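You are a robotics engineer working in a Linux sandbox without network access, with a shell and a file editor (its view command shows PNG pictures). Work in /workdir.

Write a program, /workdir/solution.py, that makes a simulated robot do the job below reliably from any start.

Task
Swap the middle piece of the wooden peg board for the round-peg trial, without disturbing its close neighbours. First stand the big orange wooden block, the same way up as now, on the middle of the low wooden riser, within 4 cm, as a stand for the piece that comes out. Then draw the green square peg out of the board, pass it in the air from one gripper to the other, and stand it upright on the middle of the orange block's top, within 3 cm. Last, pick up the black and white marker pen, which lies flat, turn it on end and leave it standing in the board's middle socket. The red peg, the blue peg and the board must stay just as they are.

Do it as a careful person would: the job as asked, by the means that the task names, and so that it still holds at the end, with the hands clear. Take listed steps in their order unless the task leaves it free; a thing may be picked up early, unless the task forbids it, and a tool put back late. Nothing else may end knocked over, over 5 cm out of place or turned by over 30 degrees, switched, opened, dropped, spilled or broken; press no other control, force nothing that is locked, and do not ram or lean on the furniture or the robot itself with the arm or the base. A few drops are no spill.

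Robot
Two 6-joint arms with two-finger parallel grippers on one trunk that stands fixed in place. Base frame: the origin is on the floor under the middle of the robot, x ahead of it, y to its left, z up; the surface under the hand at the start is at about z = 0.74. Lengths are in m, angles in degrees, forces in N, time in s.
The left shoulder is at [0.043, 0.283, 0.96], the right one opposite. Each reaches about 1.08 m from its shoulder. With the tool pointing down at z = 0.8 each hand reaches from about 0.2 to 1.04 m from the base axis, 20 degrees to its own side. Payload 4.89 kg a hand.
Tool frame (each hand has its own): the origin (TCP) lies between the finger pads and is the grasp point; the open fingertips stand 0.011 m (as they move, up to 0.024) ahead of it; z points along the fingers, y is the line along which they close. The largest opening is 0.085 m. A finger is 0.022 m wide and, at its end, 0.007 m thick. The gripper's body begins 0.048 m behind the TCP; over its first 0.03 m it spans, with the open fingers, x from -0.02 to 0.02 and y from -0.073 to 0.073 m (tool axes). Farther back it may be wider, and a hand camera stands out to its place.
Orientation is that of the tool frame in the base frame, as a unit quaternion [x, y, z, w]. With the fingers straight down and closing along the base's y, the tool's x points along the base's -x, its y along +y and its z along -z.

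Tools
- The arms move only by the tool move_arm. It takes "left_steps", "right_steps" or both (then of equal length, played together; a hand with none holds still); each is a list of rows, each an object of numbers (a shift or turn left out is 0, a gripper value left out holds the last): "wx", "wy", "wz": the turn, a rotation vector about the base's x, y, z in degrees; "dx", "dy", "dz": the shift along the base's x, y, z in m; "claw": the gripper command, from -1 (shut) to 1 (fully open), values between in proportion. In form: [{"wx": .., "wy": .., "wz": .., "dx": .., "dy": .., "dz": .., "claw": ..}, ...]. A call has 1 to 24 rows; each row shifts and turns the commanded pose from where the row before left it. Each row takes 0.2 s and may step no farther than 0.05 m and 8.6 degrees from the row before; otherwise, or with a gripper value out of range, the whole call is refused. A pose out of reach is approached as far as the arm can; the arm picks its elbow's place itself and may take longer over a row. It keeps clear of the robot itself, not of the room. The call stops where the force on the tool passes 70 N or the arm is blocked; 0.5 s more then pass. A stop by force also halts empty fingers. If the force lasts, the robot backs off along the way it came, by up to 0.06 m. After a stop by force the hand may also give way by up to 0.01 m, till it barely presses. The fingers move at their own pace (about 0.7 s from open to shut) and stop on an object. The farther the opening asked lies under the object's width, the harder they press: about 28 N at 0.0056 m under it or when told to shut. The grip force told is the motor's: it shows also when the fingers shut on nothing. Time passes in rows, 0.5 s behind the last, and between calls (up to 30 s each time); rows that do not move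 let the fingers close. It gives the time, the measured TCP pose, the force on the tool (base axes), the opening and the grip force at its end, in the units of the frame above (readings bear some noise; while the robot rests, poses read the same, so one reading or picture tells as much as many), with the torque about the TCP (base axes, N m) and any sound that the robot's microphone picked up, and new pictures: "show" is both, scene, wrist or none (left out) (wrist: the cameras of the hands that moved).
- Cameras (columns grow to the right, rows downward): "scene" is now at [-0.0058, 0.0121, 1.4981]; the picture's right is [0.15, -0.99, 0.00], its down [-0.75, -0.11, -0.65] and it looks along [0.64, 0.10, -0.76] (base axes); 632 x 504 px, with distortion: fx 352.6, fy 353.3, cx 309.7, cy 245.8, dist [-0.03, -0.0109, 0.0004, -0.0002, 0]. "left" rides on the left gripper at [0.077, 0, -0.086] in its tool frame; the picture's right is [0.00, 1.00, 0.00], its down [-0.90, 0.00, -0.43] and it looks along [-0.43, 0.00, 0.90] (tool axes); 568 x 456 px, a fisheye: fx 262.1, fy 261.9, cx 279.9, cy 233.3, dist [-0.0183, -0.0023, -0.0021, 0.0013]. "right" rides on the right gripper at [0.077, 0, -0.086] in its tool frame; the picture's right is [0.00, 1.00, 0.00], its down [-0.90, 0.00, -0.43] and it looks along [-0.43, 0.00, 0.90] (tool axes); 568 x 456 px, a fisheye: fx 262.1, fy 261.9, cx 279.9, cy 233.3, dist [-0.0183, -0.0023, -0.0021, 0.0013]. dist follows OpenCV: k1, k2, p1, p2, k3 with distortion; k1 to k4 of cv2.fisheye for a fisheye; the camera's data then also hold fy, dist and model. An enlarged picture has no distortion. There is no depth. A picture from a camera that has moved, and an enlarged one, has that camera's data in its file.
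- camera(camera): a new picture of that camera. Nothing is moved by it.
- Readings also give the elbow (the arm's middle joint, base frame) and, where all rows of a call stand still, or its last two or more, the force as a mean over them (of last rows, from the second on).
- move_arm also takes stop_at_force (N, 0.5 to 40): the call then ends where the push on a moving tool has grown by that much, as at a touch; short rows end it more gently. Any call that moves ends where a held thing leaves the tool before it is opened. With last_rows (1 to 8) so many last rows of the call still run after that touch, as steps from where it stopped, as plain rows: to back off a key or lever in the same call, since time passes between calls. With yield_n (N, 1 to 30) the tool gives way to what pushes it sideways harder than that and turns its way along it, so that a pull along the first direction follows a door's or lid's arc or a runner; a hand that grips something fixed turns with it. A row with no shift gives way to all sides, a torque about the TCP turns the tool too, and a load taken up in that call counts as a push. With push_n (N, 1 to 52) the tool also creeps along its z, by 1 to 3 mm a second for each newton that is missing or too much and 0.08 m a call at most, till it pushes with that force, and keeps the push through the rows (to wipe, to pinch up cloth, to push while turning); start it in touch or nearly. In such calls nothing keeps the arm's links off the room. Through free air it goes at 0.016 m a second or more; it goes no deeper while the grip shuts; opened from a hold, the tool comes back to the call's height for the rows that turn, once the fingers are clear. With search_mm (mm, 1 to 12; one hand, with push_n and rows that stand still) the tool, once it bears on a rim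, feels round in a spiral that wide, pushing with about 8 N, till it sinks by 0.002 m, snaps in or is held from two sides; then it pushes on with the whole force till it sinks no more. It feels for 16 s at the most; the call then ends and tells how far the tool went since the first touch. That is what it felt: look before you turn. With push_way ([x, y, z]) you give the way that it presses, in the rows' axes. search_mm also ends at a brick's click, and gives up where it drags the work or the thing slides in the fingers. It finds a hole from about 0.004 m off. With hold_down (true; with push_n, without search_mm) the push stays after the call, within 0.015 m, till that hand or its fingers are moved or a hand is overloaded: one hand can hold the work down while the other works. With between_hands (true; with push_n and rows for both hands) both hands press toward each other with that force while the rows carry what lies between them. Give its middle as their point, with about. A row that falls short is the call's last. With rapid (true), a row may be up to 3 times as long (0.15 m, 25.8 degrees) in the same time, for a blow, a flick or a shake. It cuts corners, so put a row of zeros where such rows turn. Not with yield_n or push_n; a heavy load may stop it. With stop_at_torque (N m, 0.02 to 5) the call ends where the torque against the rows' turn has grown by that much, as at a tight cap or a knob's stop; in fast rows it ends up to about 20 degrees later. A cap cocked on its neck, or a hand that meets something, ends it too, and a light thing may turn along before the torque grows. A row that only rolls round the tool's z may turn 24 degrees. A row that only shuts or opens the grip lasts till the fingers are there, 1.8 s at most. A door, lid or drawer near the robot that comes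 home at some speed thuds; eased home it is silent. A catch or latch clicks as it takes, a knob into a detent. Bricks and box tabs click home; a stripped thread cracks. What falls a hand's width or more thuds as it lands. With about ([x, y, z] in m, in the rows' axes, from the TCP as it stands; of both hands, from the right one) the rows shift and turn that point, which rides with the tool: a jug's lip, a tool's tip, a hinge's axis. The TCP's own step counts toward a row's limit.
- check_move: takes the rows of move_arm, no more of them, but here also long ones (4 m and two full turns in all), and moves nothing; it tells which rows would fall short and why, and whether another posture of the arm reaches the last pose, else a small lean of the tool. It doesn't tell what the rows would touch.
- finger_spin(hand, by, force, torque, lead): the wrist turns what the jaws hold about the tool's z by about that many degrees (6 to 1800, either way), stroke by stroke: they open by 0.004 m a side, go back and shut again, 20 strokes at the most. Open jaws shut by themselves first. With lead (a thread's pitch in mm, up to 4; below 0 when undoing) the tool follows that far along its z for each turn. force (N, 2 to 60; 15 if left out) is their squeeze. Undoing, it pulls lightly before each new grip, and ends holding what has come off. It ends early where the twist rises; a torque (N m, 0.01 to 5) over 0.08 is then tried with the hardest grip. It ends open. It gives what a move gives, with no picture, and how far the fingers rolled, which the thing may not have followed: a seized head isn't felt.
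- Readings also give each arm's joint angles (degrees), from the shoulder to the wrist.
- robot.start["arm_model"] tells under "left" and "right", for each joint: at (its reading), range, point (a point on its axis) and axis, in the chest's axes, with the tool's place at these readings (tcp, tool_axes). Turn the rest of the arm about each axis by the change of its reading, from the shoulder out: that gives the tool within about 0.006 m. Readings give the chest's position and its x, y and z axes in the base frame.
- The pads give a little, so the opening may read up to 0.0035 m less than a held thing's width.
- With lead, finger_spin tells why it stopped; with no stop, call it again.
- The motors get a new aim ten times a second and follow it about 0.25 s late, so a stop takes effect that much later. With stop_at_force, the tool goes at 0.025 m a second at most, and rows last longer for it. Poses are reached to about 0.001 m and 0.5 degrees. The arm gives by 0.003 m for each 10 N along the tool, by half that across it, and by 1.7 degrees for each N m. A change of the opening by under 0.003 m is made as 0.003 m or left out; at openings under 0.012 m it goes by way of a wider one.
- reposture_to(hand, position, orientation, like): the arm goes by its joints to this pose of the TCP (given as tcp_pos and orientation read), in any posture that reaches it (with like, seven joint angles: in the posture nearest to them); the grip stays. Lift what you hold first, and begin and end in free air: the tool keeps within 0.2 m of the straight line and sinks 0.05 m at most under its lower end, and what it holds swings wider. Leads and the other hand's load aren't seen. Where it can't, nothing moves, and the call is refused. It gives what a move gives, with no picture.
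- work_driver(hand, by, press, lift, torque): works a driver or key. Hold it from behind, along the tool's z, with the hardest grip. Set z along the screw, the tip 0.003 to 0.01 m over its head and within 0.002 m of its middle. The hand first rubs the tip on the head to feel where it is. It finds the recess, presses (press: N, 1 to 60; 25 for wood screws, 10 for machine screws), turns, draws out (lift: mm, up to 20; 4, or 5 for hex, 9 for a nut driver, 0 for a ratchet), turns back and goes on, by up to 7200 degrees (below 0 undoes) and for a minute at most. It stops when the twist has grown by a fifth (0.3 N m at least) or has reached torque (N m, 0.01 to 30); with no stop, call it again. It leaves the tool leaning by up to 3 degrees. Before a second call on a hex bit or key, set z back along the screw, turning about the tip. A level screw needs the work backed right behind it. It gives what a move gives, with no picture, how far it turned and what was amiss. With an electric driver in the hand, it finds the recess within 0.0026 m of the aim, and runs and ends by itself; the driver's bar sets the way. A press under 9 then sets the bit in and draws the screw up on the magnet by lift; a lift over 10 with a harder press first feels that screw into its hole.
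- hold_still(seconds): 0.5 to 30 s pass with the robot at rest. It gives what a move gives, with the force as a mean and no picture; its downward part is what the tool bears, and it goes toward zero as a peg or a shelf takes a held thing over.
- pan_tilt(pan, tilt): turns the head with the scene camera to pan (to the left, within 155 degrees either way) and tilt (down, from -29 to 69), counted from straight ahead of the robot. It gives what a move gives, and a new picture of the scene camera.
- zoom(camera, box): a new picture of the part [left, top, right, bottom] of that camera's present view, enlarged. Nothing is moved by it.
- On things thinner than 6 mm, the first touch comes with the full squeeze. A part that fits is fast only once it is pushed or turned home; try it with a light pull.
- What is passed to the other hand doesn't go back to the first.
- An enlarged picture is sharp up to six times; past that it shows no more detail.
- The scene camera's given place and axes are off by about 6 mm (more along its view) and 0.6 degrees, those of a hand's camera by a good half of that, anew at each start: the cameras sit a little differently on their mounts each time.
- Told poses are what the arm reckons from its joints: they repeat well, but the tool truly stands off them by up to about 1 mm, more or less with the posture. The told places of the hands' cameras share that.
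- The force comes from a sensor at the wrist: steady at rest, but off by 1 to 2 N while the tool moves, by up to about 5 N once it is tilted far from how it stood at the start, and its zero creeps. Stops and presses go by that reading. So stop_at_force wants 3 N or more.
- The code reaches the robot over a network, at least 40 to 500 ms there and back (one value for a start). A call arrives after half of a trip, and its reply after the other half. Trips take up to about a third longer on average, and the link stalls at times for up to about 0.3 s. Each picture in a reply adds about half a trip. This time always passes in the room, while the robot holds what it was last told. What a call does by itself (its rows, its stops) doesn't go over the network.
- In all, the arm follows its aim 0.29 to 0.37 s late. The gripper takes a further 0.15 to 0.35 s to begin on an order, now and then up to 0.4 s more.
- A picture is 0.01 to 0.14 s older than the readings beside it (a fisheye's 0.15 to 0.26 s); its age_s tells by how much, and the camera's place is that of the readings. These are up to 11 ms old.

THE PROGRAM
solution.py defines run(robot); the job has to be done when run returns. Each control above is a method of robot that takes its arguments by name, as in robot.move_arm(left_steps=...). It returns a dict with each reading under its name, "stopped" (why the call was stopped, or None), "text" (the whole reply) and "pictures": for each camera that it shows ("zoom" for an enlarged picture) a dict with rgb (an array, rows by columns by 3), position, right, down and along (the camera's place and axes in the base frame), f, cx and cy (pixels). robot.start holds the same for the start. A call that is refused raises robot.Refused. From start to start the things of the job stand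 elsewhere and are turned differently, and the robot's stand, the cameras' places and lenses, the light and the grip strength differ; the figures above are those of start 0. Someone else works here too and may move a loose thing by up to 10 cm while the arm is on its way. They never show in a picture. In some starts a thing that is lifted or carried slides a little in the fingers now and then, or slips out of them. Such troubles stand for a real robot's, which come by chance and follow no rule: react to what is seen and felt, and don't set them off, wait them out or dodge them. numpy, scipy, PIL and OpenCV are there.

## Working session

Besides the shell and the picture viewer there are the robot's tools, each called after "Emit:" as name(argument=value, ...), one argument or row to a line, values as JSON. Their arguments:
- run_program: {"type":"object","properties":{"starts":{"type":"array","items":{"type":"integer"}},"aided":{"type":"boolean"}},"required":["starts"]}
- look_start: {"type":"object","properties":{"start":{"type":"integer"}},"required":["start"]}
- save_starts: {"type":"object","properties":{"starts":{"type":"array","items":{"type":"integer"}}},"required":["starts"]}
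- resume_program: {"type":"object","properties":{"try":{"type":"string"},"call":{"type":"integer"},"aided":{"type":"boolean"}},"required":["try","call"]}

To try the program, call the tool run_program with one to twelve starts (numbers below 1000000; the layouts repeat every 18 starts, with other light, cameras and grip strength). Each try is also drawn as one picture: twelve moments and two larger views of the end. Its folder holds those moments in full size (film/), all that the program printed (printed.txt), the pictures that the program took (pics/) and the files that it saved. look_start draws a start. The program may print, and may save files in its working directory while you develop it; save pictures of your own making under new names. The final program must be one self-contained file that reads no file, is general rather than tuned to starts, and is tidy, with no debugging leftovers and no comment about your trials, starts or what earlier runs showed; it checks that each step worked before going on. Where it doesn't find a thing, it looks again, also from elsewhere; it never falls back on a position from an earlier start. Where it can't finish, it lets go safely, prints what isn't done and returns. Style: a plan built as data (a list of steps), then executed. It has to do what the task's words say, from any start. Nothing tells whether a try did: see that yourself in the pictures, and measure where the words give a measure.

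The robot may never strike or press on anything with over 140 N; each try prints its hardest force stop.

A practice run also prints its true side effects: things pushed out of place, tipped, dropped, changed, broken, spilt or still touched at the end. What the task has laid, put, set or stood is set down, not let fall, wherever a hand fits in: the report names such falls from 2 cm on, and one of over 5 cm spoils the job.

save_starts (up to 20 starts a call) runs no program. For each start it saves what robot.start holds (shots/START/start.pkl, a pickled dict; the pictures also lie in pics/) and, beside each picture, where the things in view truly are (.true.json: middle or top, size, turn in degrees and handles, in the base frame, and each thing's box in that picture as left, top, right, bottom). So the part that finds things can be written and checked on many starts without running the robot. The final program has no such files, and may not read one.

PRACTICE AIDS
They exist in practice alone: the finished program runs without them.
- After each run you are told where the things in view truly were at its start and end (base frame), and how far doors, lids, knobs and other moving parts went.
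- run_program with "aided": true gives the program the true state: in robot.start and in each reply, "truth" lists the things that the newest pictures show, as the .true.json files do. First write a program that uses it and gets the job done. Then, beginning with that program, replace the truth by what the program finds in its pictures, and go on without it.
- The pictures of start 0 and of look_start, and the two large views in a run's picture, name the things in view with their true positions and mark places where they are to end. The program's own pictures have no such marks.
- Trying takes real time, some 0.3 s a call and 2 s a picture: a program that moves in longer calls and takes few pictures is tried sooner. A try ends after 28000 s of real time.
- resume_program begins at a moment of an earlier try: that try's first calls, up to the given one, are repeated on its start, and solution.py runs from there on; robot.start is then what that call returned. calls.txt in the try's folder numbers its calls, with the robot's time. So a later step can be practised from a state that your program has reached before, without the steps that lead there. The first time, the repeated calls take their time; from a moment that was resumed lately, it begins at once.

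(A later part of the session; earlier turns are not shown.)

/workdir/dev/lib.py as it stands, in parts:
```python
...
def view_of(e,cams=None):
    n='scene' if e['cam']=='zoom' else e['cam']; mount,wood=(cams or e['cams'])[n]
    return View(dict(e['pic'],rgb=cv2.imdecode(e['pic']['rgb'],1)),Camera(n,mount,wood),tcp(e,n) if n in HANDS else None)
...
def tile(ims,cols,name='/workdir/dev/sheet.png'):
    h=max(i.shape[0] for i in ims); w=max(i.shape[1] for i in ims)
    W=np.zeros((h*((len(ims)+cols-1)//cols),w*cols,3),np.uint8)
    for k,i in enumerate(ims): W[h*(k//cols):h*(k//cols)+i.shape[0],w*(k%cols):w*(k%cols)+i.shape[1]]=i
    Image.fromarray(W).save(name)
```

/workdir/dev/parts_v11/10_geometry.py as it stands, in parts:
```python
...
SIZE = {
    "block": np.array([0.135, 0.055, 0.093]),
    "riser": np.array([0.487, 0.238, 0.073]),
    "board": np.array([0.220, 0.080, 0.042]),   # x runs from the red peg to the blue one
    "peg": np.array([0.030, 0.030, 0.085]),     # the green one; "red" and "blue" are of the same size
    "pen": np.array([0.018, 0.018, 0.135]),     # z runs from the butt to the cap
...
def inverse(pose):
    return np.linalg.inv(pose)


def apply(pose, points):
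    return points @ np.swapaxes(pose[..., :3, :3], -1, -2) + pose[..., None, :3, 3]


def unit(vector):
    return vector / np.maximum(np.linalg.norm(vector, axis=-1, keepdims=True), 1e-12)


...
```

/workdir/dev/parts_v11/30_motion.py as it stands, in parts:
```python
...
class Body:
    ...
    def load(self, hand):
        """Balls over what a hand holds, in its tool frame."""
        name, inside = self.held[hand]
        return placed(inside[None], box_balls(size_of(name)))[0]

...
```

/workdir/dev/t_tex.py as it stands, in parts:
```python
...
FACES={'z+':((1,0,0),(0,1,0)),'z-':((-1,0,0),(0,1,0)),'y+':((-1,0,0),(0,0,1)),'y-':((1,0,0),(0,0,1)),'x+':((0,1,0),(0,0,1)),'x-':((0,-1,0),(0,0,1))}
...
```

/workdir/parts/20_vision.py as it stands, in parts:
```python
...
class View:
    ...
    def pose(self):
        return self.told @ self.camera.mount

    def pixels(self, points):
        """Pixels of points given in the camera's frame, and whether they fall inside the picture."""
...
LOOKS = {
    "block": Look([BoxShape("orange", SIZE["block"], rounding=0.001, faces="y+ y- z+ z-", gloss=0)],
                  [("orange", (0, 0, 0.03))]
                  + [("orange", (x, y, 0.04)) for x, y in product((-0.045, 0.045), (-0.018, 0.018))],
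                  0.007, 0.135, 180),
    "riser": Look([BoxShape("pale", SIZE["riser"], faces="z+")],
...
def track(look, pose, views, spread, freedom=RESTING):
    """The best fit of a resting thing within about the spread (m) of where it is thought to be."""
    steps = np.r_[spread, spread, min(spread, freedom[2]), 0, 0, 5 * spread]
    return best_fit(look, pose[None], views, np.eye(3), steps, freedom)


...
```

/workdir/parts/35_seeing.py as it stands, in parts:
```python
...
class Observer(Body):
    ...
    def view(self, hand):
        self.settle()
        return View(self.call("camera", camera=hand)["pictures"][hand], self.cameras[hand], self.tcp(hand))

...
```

```bash
cd /workdir && cat parts/40_grasps.py
```

```text
# ---------------------------------------------------------------- choosing grips and places

HOVER = 0.09            # height over a thing from which the hand looks at it
OPENING = {"block": WIDE, "peg": 0.062, "pen": 0.056}
SUPPORT = {"block": "riser", "peg": "block", "pen": "board"}
PAUSE_HEIGHT = {"block": 0.03, "peg": 0.035, "pen": SOCKET_DEPTH + 0.025}     # over its place
APPROACH = shift(z=-0.08)
FINGERHOLD = 0.009      # how far the fingertips reach onto the block to tip it


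def raised(pose, height):
    return shift(z=height) @ pose


def withdrawn(name, pose):
    """Where the open hand goes to leave a thing that it has let go."""
    return raised(pose, 0.08) if name == "block" else pose @ APPROACH


def ease(space, poses, margin=0.006):
    """A score for the joint slack and clearance at some tool poses; None if one of them is not free."""
    poses = np.array(poses)
    slack = space.arm.slack(poses).min()
    clear = space.clearance(poses).min() if slack >= 0 else 0.0
    return min(slack, 25) + 0.02 * slack + 500 * min(clear, 0.02) if clear >= margin else None


def descent(pose, height):
    return [raised(pose, h) for h in np.linspace(0, height, 4)]


def block_grips(block):
    """(penalty, tool pose): across the block's width, as deep as the fingers' links allow."""
    for back, tilt in product((0, 180), (0, 18, 28, 36, 44, -18, -28, -36, -44)):
        depth = 0.03 * np.cos(np.radians(tilt)) - 0.0195 * abs(np.sin(np.radians(tilt))) - 0.004
        yield 0.3 * abs(tilt) + 8 * (tilt > 0), block @ tool_pose((0, 0, SIZE["block"][2] / 2 - depth), back, tilt)


def standing_grips(peg, row):
    """(penalty, tool pose): the peg's top, best with the fingers shutting across the row of pegs."""
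    for toward, tilt in product(range(0, 360, 90), (-12, -22, -32, -48, 48)):
        steep = abs(tilt) < 40
        pose = peg @ tool_pose((0, 0, SIZE["peg"][2] / 2 - (0.004 if steep else 0.014)), toward, tilt)
        yield (0.1 if steep else 0.4) * abs(tilt) + 30 * abs(pose[:3, 1] @ row), pose


def slanted_grips(rod, width, offset, tilts):
    """(tilt, tool pose) for a rod that lies or leans. The fingers touch it at the offset from its middle,
    and are tilted toward the end that will be down once it is turned on end."""
    along = shift(*rod[:3, 3]) @ turn("z", heading(rod[:3, 2])) @ turn("y", lean(rod) - 90)
    for roll, tilt in product(range(0, 360, 15), tilts):
        sin, cos = np.sin(np.radians(tilt)), np.cos(np.radians(tilt))
        ahead = offset + fingertip(width) * sin - 0.011 * cos
        above = 0.002 - width / 2 + fingertip(width) * cos + 0.011 * abs(sin)
        pose = along @ turn("x", roll) @ tool_pose((ahead, 0, above), 0, -tilt)
        if lean(rod) < 110 and abs(pose[2, 1]) < 0.15 and pose[2, 2] < -0.4:
            yield tilt, pose


def grips_of(name, pose, board):
    """The ways to take a thing. The pen may be turned either end down, but stands best on its butt."""
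    if name == "block":
        return list(block_grips(pose))
    if name == "peg" and lean(pose) < 20:
        near_board = gap(pose, board)[0] < 0.08
        return list(standing_grips(pose, board[:3, 0] * near_board))
    ways = [(0, 0, 0.018)] if name == "peg" else [(0, 0, 0.003), (9, 0, 0.018), (8, 180, 0.003), (17, 180, 0.018)]
    return [(penalty + 0.6 * (45 - tilt) + 30 * abs(grip[2, 1]), grip) for penalty, flip, offset in ways
            for tilt, grip in slanted_grips(pose @ turn("x", flip), size_of(name)[0], offset, (45, 35, 25))]


def makeshift_grips(name, pose):
    """The ways to take a lying thing that do only to shift it."""
    width, _, length = size_of(name)
    return [(40 * abs(share) + 0.1 * abs(tilt), grip)
            for flip, share in product((0, 180), (0.1, 0.25, 0.4, -0.1, -0.25))
            for tilt, grip in slanted_grips(pose @ turn("x", flip), width, share * length, range(-30, 51, 10))]


def toppled(name, pose):
    return name == "block" and lean(pose) > 45


def dragging_grips(name, pose):
    """The ways to draw a thing along: the standing block by an upper corner, anything else under the fingertips."""
    if name == "block" and not toppled(name, pose):
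        corner = SIZE["block"] * [0.5, 0, 0.5] - [0.015, 0, 0.015]
        return [(0.1 * tilt, pose @ turn("z", back) @ tool_pose(corner, 0, -tilt))
                for back, tilt in product((0, 180), (30, 45, 55, 65, 75))]
    height = size_of(name).min() / 2 / max(np.linalg.norm(pose[:2, 2]), 0.5)
    top = pose[:3, 3] + UP * (half_height(pose, SIZE["block"]) if name == "block" else height)
    return [(0.3 * abs(tilt), tool_pose(top, toward, tilt) @ shift(-0.011 * np.sign(tilt), 0, -fingertip(0)))
            for toward, tilt in product(heading(pose[:3, 2]) + np.arange(0, 360, 30), (0, -20, 20, -40, 40))]


def tipping_edges(block):
    """The lower edges over which a toppled block can be tipped toward its base, as poses with x outward and z up."""
    for way in (block[:3, 1], -block[:3, 1]) if lean(block) > 135 else (-block[:3, 2],):
        middle = shift(*block[:3, 3]) @ turn("z", heading(way))
        reach, _, height = np.abs((inverse(middle) @ block)[:3, :3]) @ SIZE["block"] / 2
        yield middle @ shift(reach, 0, -height)


def tipped(block, edge, degrees):
    return edge @ turn("y", degrees) @ inverse(edge) @ block


def tipping_stroke(block, edge, start):
    """The tool's path from a touch just behind the block's upper edge: round the lower edge till the block is past
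    its balance, closing in a little to keep up the pressure, and then out of its way."""
    behind, _, height = np.abs((inverse(edge) @ block)[:3, 3])
    touch = np.array([-FINGERHOLD, 0, 2 * height])
    points = [turn("y", angle)[:3, :3] @ (touch - (0.002 + 0.00008 * angle) * UP)
              for angle in np.linspace(0, np.degrees(np.arctan2(behind, height)) + 9, 12)]
    points = np.array([touch, *points, (2 * height + 0.012, 0, points[-1][2] + 0.005)])
    return np.array([shift(*edge[:3, :3] @ (point - touch)) @ start for point in points])


def end_down(thing, tool):
    """The pose of a rod, turned if need be so that the end which the fingers point to is its lower one."""
    return thing @ turn("x", 180) if thing[:3, 2] @ tool[:3, 2] > 0 else thing


def taking_grip(peg, giver):
    """The second hand's pose on the peg's lower half, from the side away from the first hand."""
    peg = end_down(peg, giver)
    toward = heading(-(inverse(peg) @ giver)[:3, 2])
    aim = tool_pose((0, 0, -0.017), 90 * np.round(toward / 90), 65)
    return peg @ aim @ shift(z=0.012 - fingertip(SIZE["peg"][0]))


@dataclass
class Grip:
    hand: str
    pose: np.ndarray
    opening: float
    makeshift: bool = False     # it only does to put the thing somewhere else
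    drag: np.ndarray = None     # if given, the thing is not lifted but drawn along by this shift
    edge: np.ndarray = None     # if given, it is tipped over this edge, a pose in its own frame


class Job(Observer):
    """The robot with its choices, and how far the job has come."""

    def __init__(self, robot):
        super().__init__(robot)
        self.placed = set()
        self.taker = None       # the hand that the peg has been passed to
        self.setbacks = 0       # with each one, the choices stray further from the usual ones
        self.random = np.random.default_rng(0)

    def stray(self, count):
        return self.random.normal(size=count) * min(1.5 * self.setbacks, 6)

    def best(self, options, what):
        """The choice with the highest score from (score, choice) pairs."""
        if not options:
            raise Trouble(f"there is no way to {what}")
        return options[np.argmax(np.array([score for score, _ in options]) + self.stray(len(options)))][1]

    def place_of(self, name):
        support = self.at[SUPPORT[name]]
        return in_socket(support, name) if name == "pen" else on_top(support, SUPPORT[name], name)

    def places(self, hand, name, inside):
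        """(score, tool pose) for the turns about the vertical in which a hand can set a thing down."""
        space = self.space(hand, OPENING[name], (name,), alone=True)
        inside = end_down(inside, np.eye(4))
        for yaw in range(0, 360, 10):
            pose = self.place_of(name) @ turn("z", yaw) @ inverse(inside)
            score = ease(space, [*descent(pose, 0.06), withdrawn(name, pose)])
            if score is None:
                continue
            if name == "block":     # it had best stay in reach if somebody moves it
                moved = np.array([shift(*way) @ pose for way in grid(0.04, (0, -0.08), (0.081, 0.081))])
                score += 12 * (np.mean((space.arm.slack(moved) > 0) & (space.clearance(moved) > 0.006)) - 1)
            if name == "pen":
                eye, pen = self.overview.pose()[:3, 3], raised(self.place_of(name), PAUSE_HEIGHT[name])
                hidden = space.hides(raised(pose, PAUSE_HEIGHT[name]), eye, pen[:3, 3] - np.outer((0.02, 0.06), UP))
                score += -15 if hidden else 10 * (abs(pose[:3, 1] @ unit((pen[:3, 3] - eye) * [1, 1, 0])) - 1)
            yield score, pose

    def choose_place(self, name):
        """The tool pose that sets a held thing down at its place, with little rolling of the wrist."""
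        hand = self.holder(name)

        def roll(pose):
            return self.arms[hand].solve(pose[None])[0][0, 5]

        return self.best([(score - 0.01 * abs(roll(pose) - roll(self.tcp(hand))), pose)
                          for score, pose in self.places(hand, name, self.held[hand][1])], f"set the {name} down")

    def free_grips(self, name, hand, grips, opening, margin):
        """(score, penalty, tool pose) for those of the grips that a hand can come down on and shut in."""
        wide, shut = (self.space(hand, width, (name,), alone=True) for width in (opening, size_of(name).min()))
        for penalty, pose in grips:
            score = ease(wide, descent(pose, HOVER), margin)
            if score is not None and shut.clearance(pose[None])[0] > 0.003:
                yield score, penalty, pose

    def good_grips(self, name, thing):
        """(score, grip) for the grips on a thing with which it can be set down at its place later."""
        to_pass, grips = name == "peg" and not self.taker, grips_of(name, thing, self.at["board"])
        for hand in (self.taker,) if name == "peg" and self.taker else HANDS:
            for take, penalty, pose in self.free_grips(name, hand, grips, OPENING[name], 0.006):
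                last_hand, last_grip = (OTHER[hand], taking_grip(thing, pose)) if to_pass else (hand, pose)
                puts = [score for score, _ in self.places(last_hand, name, inverse(last_grip) @ thing)]
                if puts:
                    reach = thing[:2, 3] - self.arms[hand].base[:2]
                    bonus = 5 * pose[:2, 2] @ unit(reach) if to_pass else -3 * np.linalg.norm(reach)
                    yield min(take, max(puts)) - penalty + bonus, Grip(hand, pose, OPENING[name])

    def poor_grips(self, name):
        """(score, grip) for the grips that only do to shift a thing, with the fingers barely open if need be."""
        grips, least = makeshift_grips(name, self.at[name]), size_of(name).min() + 0.009
        for hand, opening in product(HANDS, np.linspace(least, OPENING[name], 3)):
            bonus = 60 * (name == "peg" and hand == self.taker) + 500 * opening
            for score, penalty, pose in self.free_grips(name, hand, grips, opening, 0.002):
                yield score - penalty + bonus, Grip(hand, pose, opening, makeshift=True)

    def gaps_around(self, name, poses):
        """How far a thing would be, in each of some poses, from all but what it rests on."""
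        balls = placed(np.array(poses), box_balls(size_of(name)))
        others = [other for other in self.at if other != name and not (other == "riser" and self.on_riser(name))]
        return np.min([box_gap(balls, self.at[other], size_of(other)) for other in others], 0)

    def footing(self, name, pose):
        """How sure it is, from 0 to 1, that the table or riser under a thing goes on, bare, to a pose."""
        middle, inner = pose[None, :3, 3], SIZE["riser"] - size_of(name).max() * (1 - UP)
        return (beside(middle, self.at["riser"], inner) < 1e-3 if self.on_riser(name) else self.bareness(middle))[0]

    def tips(self, block):
        """(score, grip) for tipping the toppled block, where there is room for it."""
        for edge in tipping_edges(block):
            sweep = [tipped(block, edge, angle) for angle in (45, 70, 90)]
            room = self.gaps_around("block", sweep).min()
            if room < 0.012 or self.footing("block", sweep[-1]) < 0.4:
                continue
            touch = (0.011 - FINGERHOLD, 0, 2 * half_height(block, SIZE["block"]) + fingertip(0))
            for hand, toward in product(HANDS, (0, 180)):
                stroke = tipping_stroke(block, edge, edge @ tool_pose(touch, toward))
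                poses = [raised(stroke[0], HOVER), *stroke, raised(stroke[-1], HOVER)]
                score = ease(self.space(hand, 0.0, ("block",), alone=True), poses)
                if score is not None:
                    grip = Grip(hand, stroke[0], 0.0, edge=inverse(block) @ edge)
                    yield score + 300 * min(room, 0.05) - 0.08 * toward, grip

    def ways_out(self, name):
        """(score, shift) for the straight ways along which a thing can be drawn nearer and into the open."""
        thing = self.at[name]
        for toward, length in product(range(0, 360, 15), (0.04, 0.08, 0.12, 0.16)):
            way = length * turn("z", toward)[:3, 0]
            sweep = [shift(*share * way) @ thing for share in np.linspace(0, 1, 9)]
            gaps, safe = self.gaps_around(name, sweep), self.footing(name, sweep[-1])
            rolls_off = name == "pen" and abs(np.cross(way, thing[:3, 2])[2]) > 0.025
            if safe > 0.4 and gaps.min() > min(gaps[0] - 0.001, 0.04) and not rolls_off:
                worth = 40 * any(self.tips(sweep[-1])) if toppled(name, thing) else 0
                yield worth + 500 * min(gaps[-1], 0.06) + 15 * safe - 30 * length - 50 * way[0], way

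    def drags(self, name):
        """(score, grip) for drawing a thing that no grip can lift to where one can."""
        ways = sorted(self.ways_out(name), key=lambda way: -way[0])[:8]
        opening = WIDE if name == "block" and not toppled(name, self.at[name]) else 0.0
        for hand, (penalty, pose) in product(HANDS, dragging_grips(name, self.at[name])):
            space = self.space(hand, opening, (name,), alone=True)
            for worth, way in ways if ease(space, descent(pose, HOVER), 0.002) else ():
                stroke = straight(pose, shift(*way) @ pose)
                score = ease(space, [*stroke, raised(stroke[-1], HOVER)], 0.002)
                if score is not None:
                    yield worth + score - penalty, Grip(hand, pose, opening, drag=way)

    def choose_grip(self, name):
        thing = self.at[name]
        options = list(self.tips(thing) if toppled(name, thing) else self.good_grips(name, thing))
        if not options and name != "block":
            options = list(self.poor_grips(name))
        return self.best(options or list(self.drags(name)), f"take the {name}")

    def choose_spot(self, hand):
        """The tool pose that sets a held thing on a near, bare part of the table where it can be taken again."""
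        name, inside = self.held[hand]
        thing, size = self.where(name), size_of(name)
        thing = laid_flat(thing, self.tcp(hand)) if name == "pen" else levelled(thing)
        spots = np.vstack([thing[:3, 3] * [1, 1, 0], grid(0.05, (0.35, -0.4), (0.8, 0.6))])
        spots[:, 2] = TABLE_Z + half_height(thing, size)
        spots = spots[(self.room_around(spots) > size.max() / 2 + 0.05) & (self.bareness(spots) > 0.8)]
        spots = spots[np.argsort(np.linalg.norm(spots - thing[:3, 3], axis=1) - self.bareness(spots))]
        space = self.space(hand, OPENING[name], (name,), alone=True)
        for least, spot, yaw in product((30, 12), spots, (0, 45, -45, 90, -90, 135, -135, 180)):
            aside = shift(*spot) @ turn("z", yaw) @ make_pose(thing[:3, :3])
            pose = aside @ inverse(inside)
            if ((ease(space, [*descent(pose, HOVER), withdrawn(name, pose)]) or 0) > least
                    and any(score > least - 25 for score, _ in self.good_grips(name, aside))):
                return pose
        raise Trouble(f"there is no room to put the {name} aside")

    def choose_meeting(self, giver):
        """The giving hand's pose for the hand-over: over a free part of the table, easy for both arms."""
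        taker, giving = OTHER[giver], inverse(end_down(self.held[giver][1], np.eye(4)))
        taking = taking_grip(np.eye(4), giving)
        pegs = np.array([shift(*spot) @ shift(z=TABLE_Z + 0.115) @ turn("z", yaw)
                         for spot, yaw in product(grid(0.04, (0.36, -0.2), (0.66, 0.3)), range(0, 360, 10))])
        plans = ((giver, giving), (taker, taking), (taker, taking @ APPROACH))
        slack = np.min([self.arms[hand].slack(pegs @ pose) for hand, pose in plans], 0)
        score = np.minimum(slack, 30) + 0.1 * slack + self.stray(len(pegs))
        score += 200 * np.minimum(self.room_around(pegs[:, :3, 3]), 0.13) - 20 * np.abs(pegs[:, 1, 3])
        score += 10 * self.bareness(pegs[:, :3, 3])
        giver_space, taker_space = self.space(giver, alone=True), self.space(taker, OPENING["peg"], alone=True)
        for index in np.argsort(-np.where(slack > 0, score, -np.inf))[:600]:
            give, take = pegs[index] @ giving, pegs[index] @ taking
            giving_arm = self.arm_balls(giver, give)
            taker_space.other_arm = giving_arm[:, np.linalg.norm(giving_arm[0, :, :3] - give[:3, 3], axis=1) > 0.06]
            if (taker_space.free(straight(take @ APPROACH, take), 0.015)
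                    and giver_space.free(straight(give, give @ APPROACH), 0.02)):
                return give
        raise Trouble("there is no place for the hands to meet")

    def viewpoints(self, hand, target, count):
        """Free tool poses from which a hand's camera sees a point, turned as far apart as may be."""
        space = self.space(hand, alone=True)
        poses = [tool_pose(target, toward, tilt) @ shift(-0.02, 0, -0.13)
                 for tilt, toward in product((0, 20, -25, 40), range(0, 360, 30))]
        poses = [pose for pose in poses if space.free(pose[None], 0.035) and space.arm.slack(pose[None])[0] > 8]
        chosen = sorted(poses, key=lambda pose: gap(pose, self.tcp(hand))[1])[:1]
        while 0 < len(chosen) < count:
            chosen.append(max(poses, key=lambda pose: min(min(gap(pose, other)[1], 90) for other in chosen)))
        return chosen
```

```bash
cd /workdir && cat parts/50_steps.py; cat dev/hooks.py dev/x_topple.txt build.sh
```

```text
# ---------------------------------------------------------------- the steps

TOUCH_N = 4.0
BRUSH_N = 3.0           # about the block's weight
LOOSE_GRIP = 0.01       # a thing that has slid this far in the fingers is gripped anew
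NEAR_ENOUGH = {"block": 0.03, "peg": 0.022, "pen": 0.025}
MOST_SETBACKS = 12      # for each thing


def make_room(job, _):
    """Draw the hands in before they swing aside, and see how far the table reaches."""
    for hand in HANDS:
        job.go(hand, shift(x=min(0.42 - job.tcp(hand)[0, 3], 0)) @ job.tcp(hand))
    job.rest()
    job.table = job.scene()
    job.fence_off()


def survey(job, _):
    """Find the things, and learn from the red and blue pegs how each camera sits on its mount."""
    for name in ("board", "riser", "block"):
        job.find(name, UNSURE_HEIGHT)
    job.at["peg"] = in_socket(job.at["board"], "peg")
    views = job.close_up(job.at["board"], 0.14)
    for hand in HANDS:
        for pose in job.viewpoints(hand, job.at["peg"][:3, 3] + 0.02 * UP, 3):
            job.go(hand, pose)
            views.append(job.view(hand))
        job.rest()
    for spread in (0.009, 0.004, 0.002):
        fits = [track(LOOKS["board"], job.at["board"], [view], spread, UNSURE_HEIGHT) for view in views]
        fits = [fit for fit in fits if fit.match > 0.5]
        if len(fits) < 3:
            raise Trouble("the board's pegs do not show clearly")
        job.note("board", calibrate(job.at["board"], fits))
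    job.at["peg"] = in_socket(job.at["board"], "peg")
    job.find("riser")
    job.find("block")
    job.tell_top()
    job.spot("pen", [job.scene()], TABLE)


def aim(job, name):
    """Bring an open hand over a thing, following it until it keeps still; returns the grip."""
    grip = job.choose_grip(name)
    for _ in range(8):
        job.rest([OTHER[grip.hand]])
        job.set_fingers(grip.hand, grip.opening)
        job.go(grip.hand, raised(grip.pose, HOVER))
        before = job.at[name]
        if not job.spot_again(name, [job.view(grip.hand)]):
            raise Trouble(f"the {name} is not where it was")
        distance, angle = gap(before, job.at[name])
        grip.pose = job.at[name] @ inverse(before) @ grip.pose
        if distance > 0.015 or angle > 8:
            grip = job.choose_grip(name)
        elif distance < 0.004 and angle < 3:
            job.slide(grip.hand, raised(grip.pose, 0.04))
            if job.still_there(name, grip.hand):
                return grip
            job.slide(grip.hand, raised(grip.pose, HOVER))
    raise Trouble(f"the {name} does not keep still")


def set_down(job, hand, depth):
    """Lower a held thing until it touches, let go and withdraw."""
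    name = job.held[hand][0]
    job.slide(hand, raised(job.tcp(hand), -depth), 0.003, TOUCH_N)
    job.release(hand, OPENING[name])
    job.slide(hand, withdrawn(name, job.tcp(hand)))


def touch_down(job, hand, pose):
    """Lower the tool by feel; True if it meets something at about the given pose."""
    touched = (job.slide(hand, raised(pose, 0.008), 0.004, TOUCH_N)
               or job.slide(hand, raised(pose, -0.012), 0.001, TOUCH_N))
    return touched and job.tcp(hand)[2, 3] - pose[2, 3] < 0.02


def close_on(job, name, grip):
    """Come down on a thing and shut the fingers on it."""
    if job.slide(grip.hand, grip.pose, 0.005, guard=6) or not job.grasp(grip.hand, name):
        job.set_fingers(grip.hand, grip.opening)
        job.slide(grip.hand, raised(job.tcp(grip.hand), HOVER))
        raise Trouble(f"the fingers missed the {name}")


def drag_out(job, name, grip):
    """Draw a thing along on its support, between the fingers or under their shut tips."""
    hand = grip.hand
    if grip.opening:
        close_on(job, name, grip)
        job.slide(hand, shift(*grip.drag) @ job.tcp(hand), PACE[name], guard=10)
        job.release(hand, grip.opening)
    elif touch_down(job, hand, grip.pose):
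        row = {"dx": float(grip.drag[0] / 24), "dy": float(grip.drag[1] / 24)}
        job.move(hand, [row] * 24, push_n=12 if name == "block" else 5, push_way=[0, 0, -1])
        job.at[name] = shift(*grip.drag) @ job.at[name]
    job.slide(hand, raised(job.tcp(hand), HOVER))


def tip_over(job, grip):
    """Tip the toppled block over an edge with the shut fingertips, as one tips a book from a shelf."""
    hand, block = grip.hand, job.at["block"]
    if touch_down(job, hand, grip.pose):
        job.follow(hand, tipping_stroke(block, block @ grip.edge, job.tcp(hand)), 0.007, guard=35)
        job.at["block"] = tipped(block, block @ grip.edge, 60)
    job.slide(hand, raised(job.tcp(hand), HOVER))


def put_aside(job, hand):
    job.go(hand, raised(job.choose_spot(hand), CLEARANCE))
    set_down(job, hand, 2 * CLEARANCE)


def pick(job, name):
    if job.holder(name):
        return
    if name == "block" and "peg" in job.placed:
        job.placed.discard("peg")
        pick(job, "peg")
    for hand in list(job.held):
        put_aside(job, hand)
    job.rest()
    if not job.spot_again("board", job.close_up(job.at["board"], 0.14)):
        job.find("board")
    job.find(name)
    if name == "block" and name in job.lost:
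        job.tell_top()
    grip = aim(job, name)
    if grip.edge is not None:
        tip_over(job, grip)
        raise Trouble("the block had toppled and has been tipped over")
    if grip.drag is not None:
        drag_out(job, name, grip)
        raise Trouble(f"the {name} could not be lifted where it was and has been drawn nearer")
    hand, lift = grip.hand, CLEARANCE + 0.025 * job.in_board(name)
    close_on(job, name, grip)
    job.slide(hand, raised(job.tcp(hand), lift), 0.008)
    slid = job.check_grip(hand)
    if grip.makeshift:
        put_aside(job, hand)
        raise Trouble(f"the {name} lay awkwardly and has been shifted")
    if slid > LOOSE_GRIP:
        set_down(job, hand, lift)
        raise Trouble(f"the {name} slid in the fingers")


def hand_over(job, name):
    giver = job.holder(name)
    taker = OTHER[giver]
    if giver == job.taker:
        return
    job.rest()
    job.go(giver, job.choose_meeting(giver))
    job.check_grip(giver)
    job.set_fingers(taker, OPENING[name])
    for _ in range(4):
        job.go(taker, taking_grip(job.where(name), job.tcp(giver)) @ APPROACH)
        if job.check_grip(giver, [taker]) < 0.005:
            break
    if job.slide(taker, taking_grip(job.where(name), job.tcp(giver)), 0.005, guard=6) or not job.grasp(taker, name):
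        job.set_fingers(taker, OPENING[name])
        job.slide(taker, job.tcp(taker) @ APPROACH)
        raise Trouble("the second hand missed the peg")
    job.release(giver, OPENING[name])
    job.taker = taker
    job.slide(giver, job.tcp(giver) @ APPROACH)
    job.rest()
    job.check_grip(taker)


def feel_along(job, hand, path):
    """Carry the block by feel, with a look at the grip every so often: dragged along, it would push things aside."""
    inside = job.held[hand][1]
    for first in range(0, len(path), 7):
        touched = job.follow(hand, np.array([job.tcp(hand), *path[first:first + 7]]), PACE["block"], BRUSH_N)
        job.check_grip(hand)
        if gap(inside, job.held[hand][1])[0] > LOOSE_GRIP:
            set_down(job, hand, 2 * CLEARANCE)
            raise Trouble("the block slid in the fingers")
        if touched:
            raise Trouble("the block touched something on its way")


def carry(job, name, goal):
    """Carry a held thing low. The block goes slowly over the table, and then up and over the riser's edge in one go."""
    hand = job.holder(name)
    path = job.route(hand, goal)
    if name == "block":
        middles = (path @ job.held[hand][1])[:, :3, 3]
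        low = max(np.argmax(middles[:, 2] > middles[0, 2] + 0.015) - 3, 0)
        over = np.argmax(beside(middles, job.at["riser"], SIZE["riser"] - 0.06) < 0.001)
        if low < over:
            feel_along(job, hand, path[1:low + 1])
            job.travel(hand, path[low:over + 1], 0.028)
            path = np.array([job.tcp(hand), *path[over:]])
    job.travel(hand, path)


def check_standing(job, name):
    """Judge, from where it was last seen, whether a thing stands at its place."""
    offset = (job.at[name] - job.place_of(name))[:3, 3]
    slant = lean(end_down(job.at[name], make_pose(TOOL_DOWN)) if name == "pen" else job.at[name])
    if np.linalg.norm(offset) > NEAR_ENOUGH[name] or abs(offset[2]) > 0.01 or slant > 15:
        job.placed.discard(name)
        raise Trouble(f"the {name} does not stand at its place", name)
    job.placed.add(name)


def confirm(job, name, hand_views=()):
    """Look at the place where a thing should stand, and elsewhere if it does not show there."""
    if not job.shows(name, [*hand_views, *job.close_up(job.place_of(name), 0.12)]):
        job.placed.discard(name)
        job.rest()
        job.find(name)
    check_standing(job, name)


def check_block(job):
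    """See from afar that nobody has moved the block off its place."""
    job.spot_again("block", job.close_up(job.at["block"], 0.16))
    check_standing(job, "block")


def check_block_below(job, hand):
    """The same from the hand that holds the peg over it, which draws back for a better look if in doubt."""
    if not job.block_below(hand):
        over = job.tcp(hand)
        job.go(hand, shift(x=-0.3) @ over)
        job.find("block")
        check_standing(job, "block")
        job.go(hand, over)


def put(job, name):
    hand, height = job.holder(name), PAUSE_HEIGHT[name]
    if name == "peg":
        check_block(job)
    pose = job.choose_place(name)
    carry(job, name, raised(pose, height))
    for _ in range(4):
        job.check_grip(hand)
        if name == "peg":
            check_block_below(job, hand)
        thing, place = end_down(job.where(name), job.tcp(hand)), job.place_of(name)
        pose = upright(shift(*place[:3, 3]) @ make_pose(thing[:3, :3]), place[2, 3]) @ inverse(thing) @ job.tcp(hand)
        distance, angle = gap(raised(pose, height), job.tcp(hand))
        if distance < 0.004 and angle < 2.5:
            break
        if ease(job.space(hand, OPENING[name], (name,)), [*descent(pose, height), withdrawn(name, pose)]) is None:
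            pose = job.choose_place(name)
        job.go(hand, raised(pose, height))
    job.slide(hand, raised(pose, height))
    if not touch_down(job, hand, pose):
        job.slide(hand, raised(pose, height))
        raise Trouble(f"the {name} did not touch down where it should")
    job.release(hand, OPENING[name])
    job.at[name] = levelled(job.at[name])
    job.at[name][2, 3] = job.place_of(name)[2, 3]
    job.slide(hand, withdrawn(name, job.tcp(hand)), 0.01)
    confirm(job, name, [job.view(hand)])


def finish(job, _):
    job.rest()
    check_block(job)
    for name in ("block", "peg", "pen"):
        confirm(job, name)


@dataclass(frozen=True)
class Step:
    title: str
    action: callable
    thing: str = None


PLAN = [
    Step("take the arms out of the view", make_room),
    Step("find the things and calibrate the cameras", survey),
    Step("pick up the orange block", pick, "block"),
    Step("stand the block on the middle of the riser", put, "block"),
    Step("draw the green peg out of the board", pick, "peg"),
    Step("pass the peg to the other gripper", hand_over, "peg"),
    Step("stand the peg on the middle of the block", put, "peg"),
    Step("pick up the marker pen", pick, "pen"),
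    Step("stand the pen in the middle socket", put, "pen"),
    Step("take the hands clear and check the result", finish),
]


def back_off(job):
    """Lift the empty hands away from whatever they are near."""
    for hand in HANDS:
        tcp, space = job.tcp(hand), job.space(hand)
        ways = [pose for pose in (tcp @ shift(z=-0.06), raised(tcp, 0.04)) if space.free(pose[None], 0.003)]
        if hand not in job.held and tcp[2, 3] < 1.0 and ways:
            job.slide(hand, ways[0])
    job.rest()


def let_go(job):
    for hand in list(job.held):
        put_aside(job, hand)
    back_off(job)


def attempt(action, *arguments):
    """Run an action; returns the trouble that it met, if any."""
    try:
        action(*arguments)
    except Trouble as trouble:
        return trouble
    return None


def run(robot):
    job, index, setbacks = Job(robot), 0, Counter()
    while index < len(PLAN):
        step = PLAN[index]
        job.setbacks = setbacks[step.thing]
        trouble = None if step.thing in job.placed else attempt(step.action, job, step.thing)
        if trouble is None:
            index += 1
            continue
        thing = trouble.thing or step.thing
        print(f"{step.title}: {trouble}")
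        setbacks[thing] += 1
        if setbacks[thing] > MOST_SETBACKS:
            attempt(let_go, job)
            print("Not done:", "; ".join(step.title for step in PLAN[index:] if step.thing not in job.placed))
            return
        attempt(back_off, job)
        if thing and not job.holder(thing):
            index = [step.thing for step in PLAN].index(thing)
    print("The job is done.")


# ======== development hooks (not part of the final program)
import pickle, sys, traceback
np.set_printoptions(suppress=True,linewidth=200)
NAMES={"wooden block":"block","wooden riser":"riser","peg board":"board","red square peg":"red","green square peg":"peg","blue square peg":"blue","marker pen":"pen"}
LOG=[]; _call=Body.call; LAST={}
def _tag():
    names=[f.name for f in traceback.extract_stack() if f.name in ("survey","aim","pick","hand_over","put","carry","confirm","finish","check_grip","find","put_aside","set_down","back_off","still_there")]
    return "/".join(names)
import time; T0=time.time()
def call(self,control,**a):
    if time.time()-T0>1500: raise SystemError("development time limit")
    r=_call(self,control,**a); tag=_tag()
    if r.get("pictures"):
        LOG.append(dict(tag=tag,pictures={k:dict(p,rgb=cv2.imencode(".png",p["rgb"])[1]) for k,p in r["pictures"].items()},truth=r.get("truth"),reading={k:v for k,v in self.reading.items() if k.startswith(("left_","right_","clock"))},held=dict(self.held),at=dict(self.at),cams={n:(c.mount,c.wood) for n,c in self.cameras.items()}))
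    if r.get("stopped"): print(f"{self.reading['clock']:6.1f}   stopped:",tag,r["stopped"][:90])
    if control=="check_move" and "fall short" in r["text"]: print("   CHECK",tag,r["text"][-200:])
    for t in r.get("truth") or []:
        n=NAMES.get(t["name"])
        if n and "centre" in t:
            h=self.holder(n); c=np.array(t["centre"]); self.__dict__.setdefault("true",{})[n]=t
            if h:
                i=apply(inverse(self.tcp(h)),c[None])[0]
                if (n,h) in LAST and np.linalg.norm(i-LAST[n,h])>0.0035: print(f"{self.reading['clock']:6.1f}   TRUE SLIDE {n} in {h} {(LAST[n,h]*1000).round()} -> {(i*1000).round()} tilt {t['tilt']} z {c[2]} {tag}")
                if (n,h) not in LAST or np.linalg.norm(i-LAST[n,h])>0.0035: LAST[n,h]=i
                LAST.pop(n,None)
            else:
                for h in HANDS: LAST.pop((n,h),None)
                if n in LAST and np.linalg.norm(c-LAST[n])>0.003: print(f"{self.reading['clock']:6.1f}   TRUE MOVE {n} {LAST[n]} -> {c} tilt {t['tilt']} {tag}")
                if n not in LAST or np.linalg.norm(c-LAST[n])>0.003: LAST[n]=c
    return r
Body.call=call
def _err(self,n):
    t=getattr(self,"true",{}).get(n)
    return "" if t is None or (n not in self.at and not self.holder(n)) else f"err {((self.where(n)[:3,3]-t['centre'])*1000).round(1)} true tilt {t['tilt']}"
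def _wrap(cls,name,show):
    f=getattr(cls,name)
    def g(self,*a,**k):
        r=f(self,*a,**k); print(f"{self.reading['clock']:6.1f} {name}",show(self,r,*a)); return r
    setattr(cls,name,g)
FITS=[]; _best=best_fit
def best_fit(*a,**k):
    f=_best(*a,**k); FITS.append(f); return f
def _m():
    s=" m "+"/".join(f"{f.match:.2f}" for f in FITS[-3:]); FITS.clear(); return s
_wrap(Observer,"spot",lambda s,r,n,*a:f"{n} {r} {_err(s,n)}"+_m())
_wrap(Observer,"still_there",lambda s,r,n,*a:f"{n} {r}"+_m())
_wrap(Observer,"check_grip",lambda s,r,h,*a:f"{h} {s.held[h][0]} slid {r*1000:.1f} lean {lean(s.where(s.held[h][0])):.1f} {_err(s,s.held[h][0])}"+_m())
_wrap(Observer,"block_below",lambda s,r,*a:f"{r} {_err(s,'block')}"+_m())
_wrap(Body,"grasp",lambda s,r,h,n:f"{h} {n} {r} {s.opening(h)}")
_wrap(Job,"choose_grip",lambda s,r,n:f"{n} {r.hand} {tool_coords(r.pose).round(3)} {r.makeshift} {r.drag} | lean {lean(s.at[n]):.0f} hd {heading(s.at[n][:3,2]):.0f}")
_wrap(Job,"choose_place",lambda s,r,n:f"{n} {tool_coords(r).round(3)}")
_wrap(Job,"choose_meeting",lambda s,r,n:f"{n} {tool_coords(r).round(3)}")
_wrap(Observer,"fence_off",lambda s,r:f"edge {s.walls[-1][0][1,3]+.56:.2f}")
_wrap(Job,"choose_spot",lambda s,r,n:f"{n} {tool_coords(r).round(3)}")
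_sock=fit_in_socket
def fit_in_socket(*a):
    f=_sock(*a); (f.match>.4) and print("       in socket",f.pose[:3,3].round(4),f"lean {lean(f.pose):.1f} match {f.match:.2f}"); FITS[-2:]=[f]; return f
_run=run
def run(robot):
    try: _run(robot)
    except Exception: traceback.print_exc(file=sys.stdout)
    pickle.dump(LOG,open("log.pkl","wb"))
    print("."*10+"\n"*3000)
_same=same_streaks
def same_streaks(a,b):
    r=_same(a,b); print(f"       streaks {r:.2f}"); return r
_wrap(Observer,"tell_top",lambda s,r:f"z {s.at['block'][:3,2].round(2)} {_err(s,'block')}"+_m())
_tip=tip_over
def tip_over(job,grip):
    _tip(job,grip); print(f"{job.reading['clock']:6.1f} tipped", grip.hand)

PLAN=PLAN[:4]
MOST_SETBACKS=9
FAKES=[None]
_tell=Observer.tell_top
def tell_top(self):
    first=self.top_grain is None
    _tell(self)
    if first:
        self.lost["block"]=self.at["block"]; FAKES[0]=1+int(self.at["block"][1,3]<-0.03); print("fakes",FAKES)
    elif FAKES[0]:
        FAKES[0]-=1; self.at["block"]=self.at["block"]@turn("x",180); print("FAKED")
Observer.tell_top=tell_top
_follow=Body.follow
def follow(self,hand,path,pace,guard=None):
    if guard==35: print("   touch",self.tcp(hand)[:3,3].round(4),self.reading[hand+"_ft_force"])
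    return _follow(self,hand,path,pace,guard)
Body.follow=follow
#!/bin/sh
cd /workdir
python3 - "$@" <<'PY'
import sys,glob
s="\n\n\n".join(open(f).read().strip("\n") for f in sorted(glob.glob("parts/*.py")))+"\n"
if sys.argv[1:]==["dev"]: s+=open("dev/hooks.py").read()
open("solution.py","w").write(s)
PY
```

```bash
cd /workdir && cat dev/lib.py dev/t_tex.py dev/t_tex2.py dev/t_tex4.py dev/ed.py dev/ev.sh; ls runs | tail -12; ls runs/037* runs/037*/* | head -40
```

```text
import glob,time,sys,pickle
for f in sorted(glob.glob('/workdir/parts/*.py')): exec(compile(open(f).read(),f,'exec'))
exec(open('/workdir/dev/data.py').read())
from PIL import Image
np.set_printoptions(suppress=True,precision=2,linewidth=200)
def load(run):
    L=pickle.load(open(f'/workdir/runs/{run}/log.pkl','rb')); T={}; R={}
    for e in L:
        T.update(truth_of(e['truth'])); e['T']=dict(T)
        for t in e['truth'] or []:
            if t['name'] in NAMES and 'centre' in t: R[NAMES[t['name']]]=t
        e['R']=dict(R)
        (e['cam'],e['pic']),=e['pictures'].items(); e['clock']=e['reading']['clock']
    return L
def view_of(e,cams=None):
    n='scene' if e['cam']=='zoom' else e['cam']; mount,wood=(cams or e['cams'])[n]
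    return View(dict(e['pic'],rgb=cv2.imdecode(e['pic']['rgb'],1)),Camera(n,mount,wood),tcp(e,n) if n in HANDS else None)
def tcp(e,h): return make_pose(Rotation.from_quat(e['reading'][h+'_orientation']).as_matrix(),e['reading'][h+'_tcp_pos'])
def err(n,P,T):
    if n=='pen': a=heading(P[:3,2])-heading(T[:3,2]); per=360
    else: a=heading(P[:3,0])-heading(T[:3,0]); per=LOOKS[n].symmetry
    return np.r_[(P[:3,3]-T[:3,3])*1000,(a+per/2)%per-per/2]
def draw(view,look,pose,edges=None,scale=1,crop=None,colour=None):
    im=view.lens['rgb'] if colour is None else np.repeat((view.likeness(colour)*255).astype(np.uint8)[...,None],3,2)
    im=cv2.resize(im,None,fx=scale,fy=scale,interpolation=cv2.INTER_CUBIC).copy()
    tc=inverse(view.pose())@pose; allp=[]
    for sh in look.shapes:
        p,o,b=(x[0] for x in sh.outline(inverse(tc)[None,:3,3])); uv,seen=view.pixels(apply(tc,p))
        for u in uv[b&seen]: cv2.circle(im,tuple(((u+.5)*scale).astype(int)),1,(0,255,255),-1); allp.append((u+.5)*scale)
    if edges is not None:
        for u,w in zip(edges.pixels,edges.weights):
            if w>0.3: cv2.circle(im,tuple(((u+.5)*scale).astype(int)),1,(255,0,255),-1)
    if crop and allp:
        a=np.array(allp); c=(a.min(0)+a.max(0))/2; r=(a.max(0)-a.min(0)).max()*0.65+5
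        M=np.array([[crop/2/r,0,crop/2-c[0]*crop/2/r],[0,crop/2/r,crop/2-c[1]*crop/2/r]]); im=cv2.warpAffine(im,M,(crop,crop),flags=cv2.INTER_AREA)
    elif crop: im=cv2.resize(im,(crop,crop),interpolation=cv2.INTER_AREA)
    return im
def tile(ims,cols,name='/workdir/dev/sheet.png'):
    h=max(i.shape[0] for i in ims); w=max(i.shape[1] for i in ims)
    W=np.zeros((h*((len(ims)+cols-1)//cols),w*cols,3),np.uint8)
    for k,i in enumerate(ims): W[h*(k//cols):h*(k//cols)+i.shape[0],w*(k%cols):w*(k%cols)+i.shape[1]]=i
    Image.fromarray(W).save(name)
exec(open('/workdir/dev/lib.py').read())
import json
def pic(run,n):
    d=json.load(open(f'/workdir/runs/{run}/pics/{n}.json')); d['rgb']=np.array(Image.open(f'/workdir/runs/{run}/pics/{n}.png').convert('RGB')); return d
def mkview(run,n,cams):
    d=pic(run,n); name=n.split('_')[1]; name='scene' if name=='zoom' else name
    cam=cams.setdefault(name,Camera(name)); tool=None
    if name in HANDS:
        told=make_pose(np.c_[d["right"],d["down"],d["along"]],d["position"])
        rel=make_pose(np.array([[0,1,0],[-.9,0,-.43],[-.43,0,.9]]).T/np.array([1,.9974,.9974]),(0.077,0,-0.086)); tool=told@inverse(rel)
    return View(d,cam,tool)
def face(view,pose,u,v,step=0.0005):
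    size=SIZE['block']; u,v=np.array(u,float),np.array(v,float); n=np.cross(u,v)
    us=np.arange(-abs(u)@size/2,abs(u)@size/2,step); vs=np.arange(-abs(v)@size/2,abs(v)@size/2,step)
    pts=n*size/2+us[None,:,None]*u+vs[::-1][:,None,None]*v
    tc=inverse(view.pose())@pose; eye=inverse(tc)[:3,3]; cosv=unit(eye-n*size/2)@n
    px,seen=view.pixels(apply(tc,pts.reshape(-1,3)).reshape(pts.shape))
    return cv2.remap(view.lens['rgb'],px.astype(np.float32),None,cv2.INTER_CUBIC)*seen[...,None].astype(np.uint8),cosv
FACES={'z+':((1,0,0),(0,1,0)),'z-':((-1,0,0),(0,1,0)),'y+':((-1,0,0),(0,0,1)),'y-':((1,0,0),(0,0,1)),'x+':((0,1,0),(0,0,1)),'x-':((0,-1,0),(0,0,1))}
def show(im):
    g=im.astype(np.float32).mean(2); m=np.median(g[g>0]) if (g>0).any() else 1; return np.clip(128+(g/m-1)*600,0,255).astype(np.uint8)[...,None].repeat(3,2)
if __name__=='__main__':
    ims=[]
    up17=shift(.465,-.16,.786)@turn('z',-102); ly17=shift(.63,-.36,.767)@turn('z',-89)@turn('x',90)
    up23=shift(.439,.244,.786)@turn('z',13); ly23=shift(.723,-.062,.767)@turn('z',109)@turn('x',90)
    for run,items in (('032_start1017',[('071_zoom',up17),('077_right',up17),('081_right',up17),('134_zoom',ly17),('146_right',ly17),('159_right',ly17)]),('032_start1023',[('069_zoom',up23),('075_left',up23),('078_left',up23),('218_left',ly23),('211_right',ly23),('197_right',ly23)])):
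        cams={}; mkview(run,'000_scene',cams)
        for n,P in items:
            v=mkview(run,n,cams); f=track(LOOKS['block'],P,[v],0.006,UNSURE_HEIGHT); f=track(LOOKS['block'],f.pose,[v],0.002,UNSURE_HEIGHT); print(run,n,round(f.match,2))
            for k,(a,b) in FACES.items():
                im,c=face(v,f.pose,a,b)
                if c>0.3 and k[0]!='x':
                    im=show(im).copy(); cv2.putText(im,f'{run[-2:]} {n} {k} {c:.2f}',(2,12),0,.4,(255,0,0)); ims.append(im)
    tile(ims,5)
import sys; sys.argv=sys.argv[:1]
exec(open('/workdir/dev/t_tex.py').read().split("if __name__")[0])
import os
def raw(view,pose):
    xs,ys=np.arange(-0.064,0.0641,0.0005),np.arange(-0.025,0.0251,0.0005)
    pts=np.stack(np.broadcast_arrays(xs[None],ys[:,None],SIZE['block'][2]/2),-1)
    px,seen=view.pixels(apply(inverse(view.pose())@pose,pts))
    return np.log(sample(view.rgb,px)+8)
out={}
for run in sorted(r for r in os.listdir('runs') if r[:3] in('018','024','017')):
    if not os.path.exists(f'runs/{run}/log.pkl'): continue
    L=load(run); items=[]
    for e in L:
        if e['cam']=='zoom' and 'block' in e['at'] and not e['held'] and 'peg' in e['at'] and e['at']['peg'][2,3]<.9 and e['tag'] in('pick/find','put/confirm','survey/find'):
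            v=view_of(e); P=e['at']['block']; t=e['R']['block']
            if np.linalg.norm(P[:3,3]-t['centre'])>0.02: P=shift(*t['centre'])@turn('z',t['yaw'])
            c,seen=v.pixels(apply(inverse(v.pose()),P[None,:3,3]))
            if not seen[0] or np.abs(c[0]/v.rgb.shape[1::-1]-.5).max()>.12: continue
            f=track(LOOKS['block'],P,[v],0.003,UNSURE_HEIGHT)
            if f.match>.6: items.append((e['tag'],e['clock'],v.lens['f'],f.pose,raw(v,f.pose)))
    out[run]=items; print(run,[(a,round(b),round(c)) for a,b,c,_,_ in items])
cams={}; mkview('032_start1017','000_scene',cams); v=mkview('032_start1017','134_zoom',cams)
f=track(LOOKS['block'],shift(.63,-.36,.767)@turn('z',-89)@turn('x',90),[v],0.006,UNSURE_HEIGHT); f=track(LOOKS['block'],f.pose,[v],0.002,UNSURE_HEIGHT)
out['side17']=[('side',0,0,f.pose,raw(v,f.pose))]
pickle.dump(out,open('dev/tex.pkl','wb'))
import sys
exec(open('/workdir/dev/t_tex.py').read().split("if __name__")[0])
ims=[]
for run in ('037_start475','037_start476','037_start477'):
    L=load(run); es=[e for k,e in enumerate(L) if e['cam']=='zoom' and e['tag'] in('pick','survey') and L[k-1]['tag'].endswith('find') and L[k-1]['cam']=='zoom' and e['clock']>80]
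    print(run,[round(e['clock']) for e in es])
    es=[es[0],es[-2],es[-1]]
    ims+=[cv2.imdecode(e['pic']['rgb'],1) for e in es]
tile(ims,3)
def sub(f,a,b,n=1):
    s=open(f).read(); assert s.count(a)==n,(f,a,s.count(a)); open(f,'w').write(s.replace(a,b))
def between(f,a,b,new):
    s=open(f).read(); i=s.index(a); j=s.index(b,i); open(f,'w').write(s[:i]+new+s[j:])
P,V,M,S,G,T=['/workdir/parts/'+n+'.py' for n in('10_geometry','20_vision','30_motion','35_seeing','40_grasps','50_steps')]
#!/bin/sh
# events only
for d in "$@"; do echo "=== $d"; grep -v '^\s*$' runs/$d/printed.txt | grep -E 'TRUE|^[a-zA-Z]|False m|left the tool|CHECK|Trace|Error' | grep -v 'left the tool' | cut -c1-150; done
032_start1018
032_start1019
032_start1020
032_start1021
032_start1022
032_start1023
033_start1017
034_start1023
036_start1017
037_start475
037_start476
037_start477
runs/037_start475/calls.txt
runs/037_start475/film.png
runs/037_start475/log.pkl
runs/037_start475/printed.txt
runs/037_start475/solution.py
runs/037_start476/calls.txt
runs/037_start476/film.png
runs/037_start476/log.pkl
runs/037_start476/printed.txt
runs/037_start476/solution.py
runs/037_start477/calls.txt
runs/037_start477/film.png
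runs/037_start477/log.pkl
runs/037_start477/printed.txt
runs/037_start477/solution.py

runs/037_start475:
calls.txt
film
film.png
log.pkl
pics
printed.txt
solution.py

runs/037_start475/film:
00_0s.png
01_14s.png
02_22s.png
03_46s.png
04_71s.png
05_89s.png
06_100s.png
07_131s.png
08_162s.png
09_206s.png
10_247s.png
11_302s.png

runs/037_start475/pics:
```

```bash
cd /workdir && cat > dev/t_tex5.py <<'EOF'
exec(open('/workdir/dev/t_tex.py').read().split("if __name__")[0])
def face2(view,pose,u,v,step=0.0005,pad=0.005):
    size=SIZE['block']; u,v=np.array(u,float),np.array(v,float); n=np.cross(u,v)
    us=np.arange(-abs(u)@size/2-pad,abs(u)@size/2+pad,step); vs=np.arange(-abs(v)@size/2-pad,abs(v)@size/2+pad,step)
    pts=n*size/2+us[None,:,None]*u+vs[::-1][:,None,None]*v
    tc=inverse(view.pose())@pose; eye=inverse(tc)[:3,3]; cosv=unit(eye-n*size/2)@n
    px,seen=view.pixels(apply(tc,pts.reshape(-1,3)).reshape(pts.shape))
    return cv2.remap(view.lens['rgb'],px.astype(np.float32),None,cv2.INTER_CUBIC)*seen[...,None].astype(np.uint8),cosv
if __name__=='__main__':
  ims=[]
  for run in ('037_start475','037_start476','037_start477'):
    L=load(run); es=[e for k,e in enumerate(L) if e['cam']=='zoom' and e['tag'] in('pick','survey') and L[k-1]['tag'].endswith('find') and L[k-1]['cam']=='zoom' and e['clock']>80]
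    es=[es[0],es[-2],es[-1]]
    for e in es:
        v=view_of(e); f=track(LOOKS['block'],e['at']['block'],[v],0.002)
        got=[]
        for k,(a,b) in FACES.items():
            im,c=face2(v,f.pose,a,b)
            if c>0.25 and k[0]!='x':
                im=im.copy(); cv2.putText(im,f'{run[-3:]} {e["clock"]:.0f} {k} {c:.2f} m{f.match:.2f}',(12,24),0,.4,(0,0,0)); got.append(im)
        got+=[np.zeros((10,10,3),np.uint8)]*2; ims+=got[:2]
  tile(ims,6)
EOF
python3 dev/t_tex5.py
```

```text
(no output)
```

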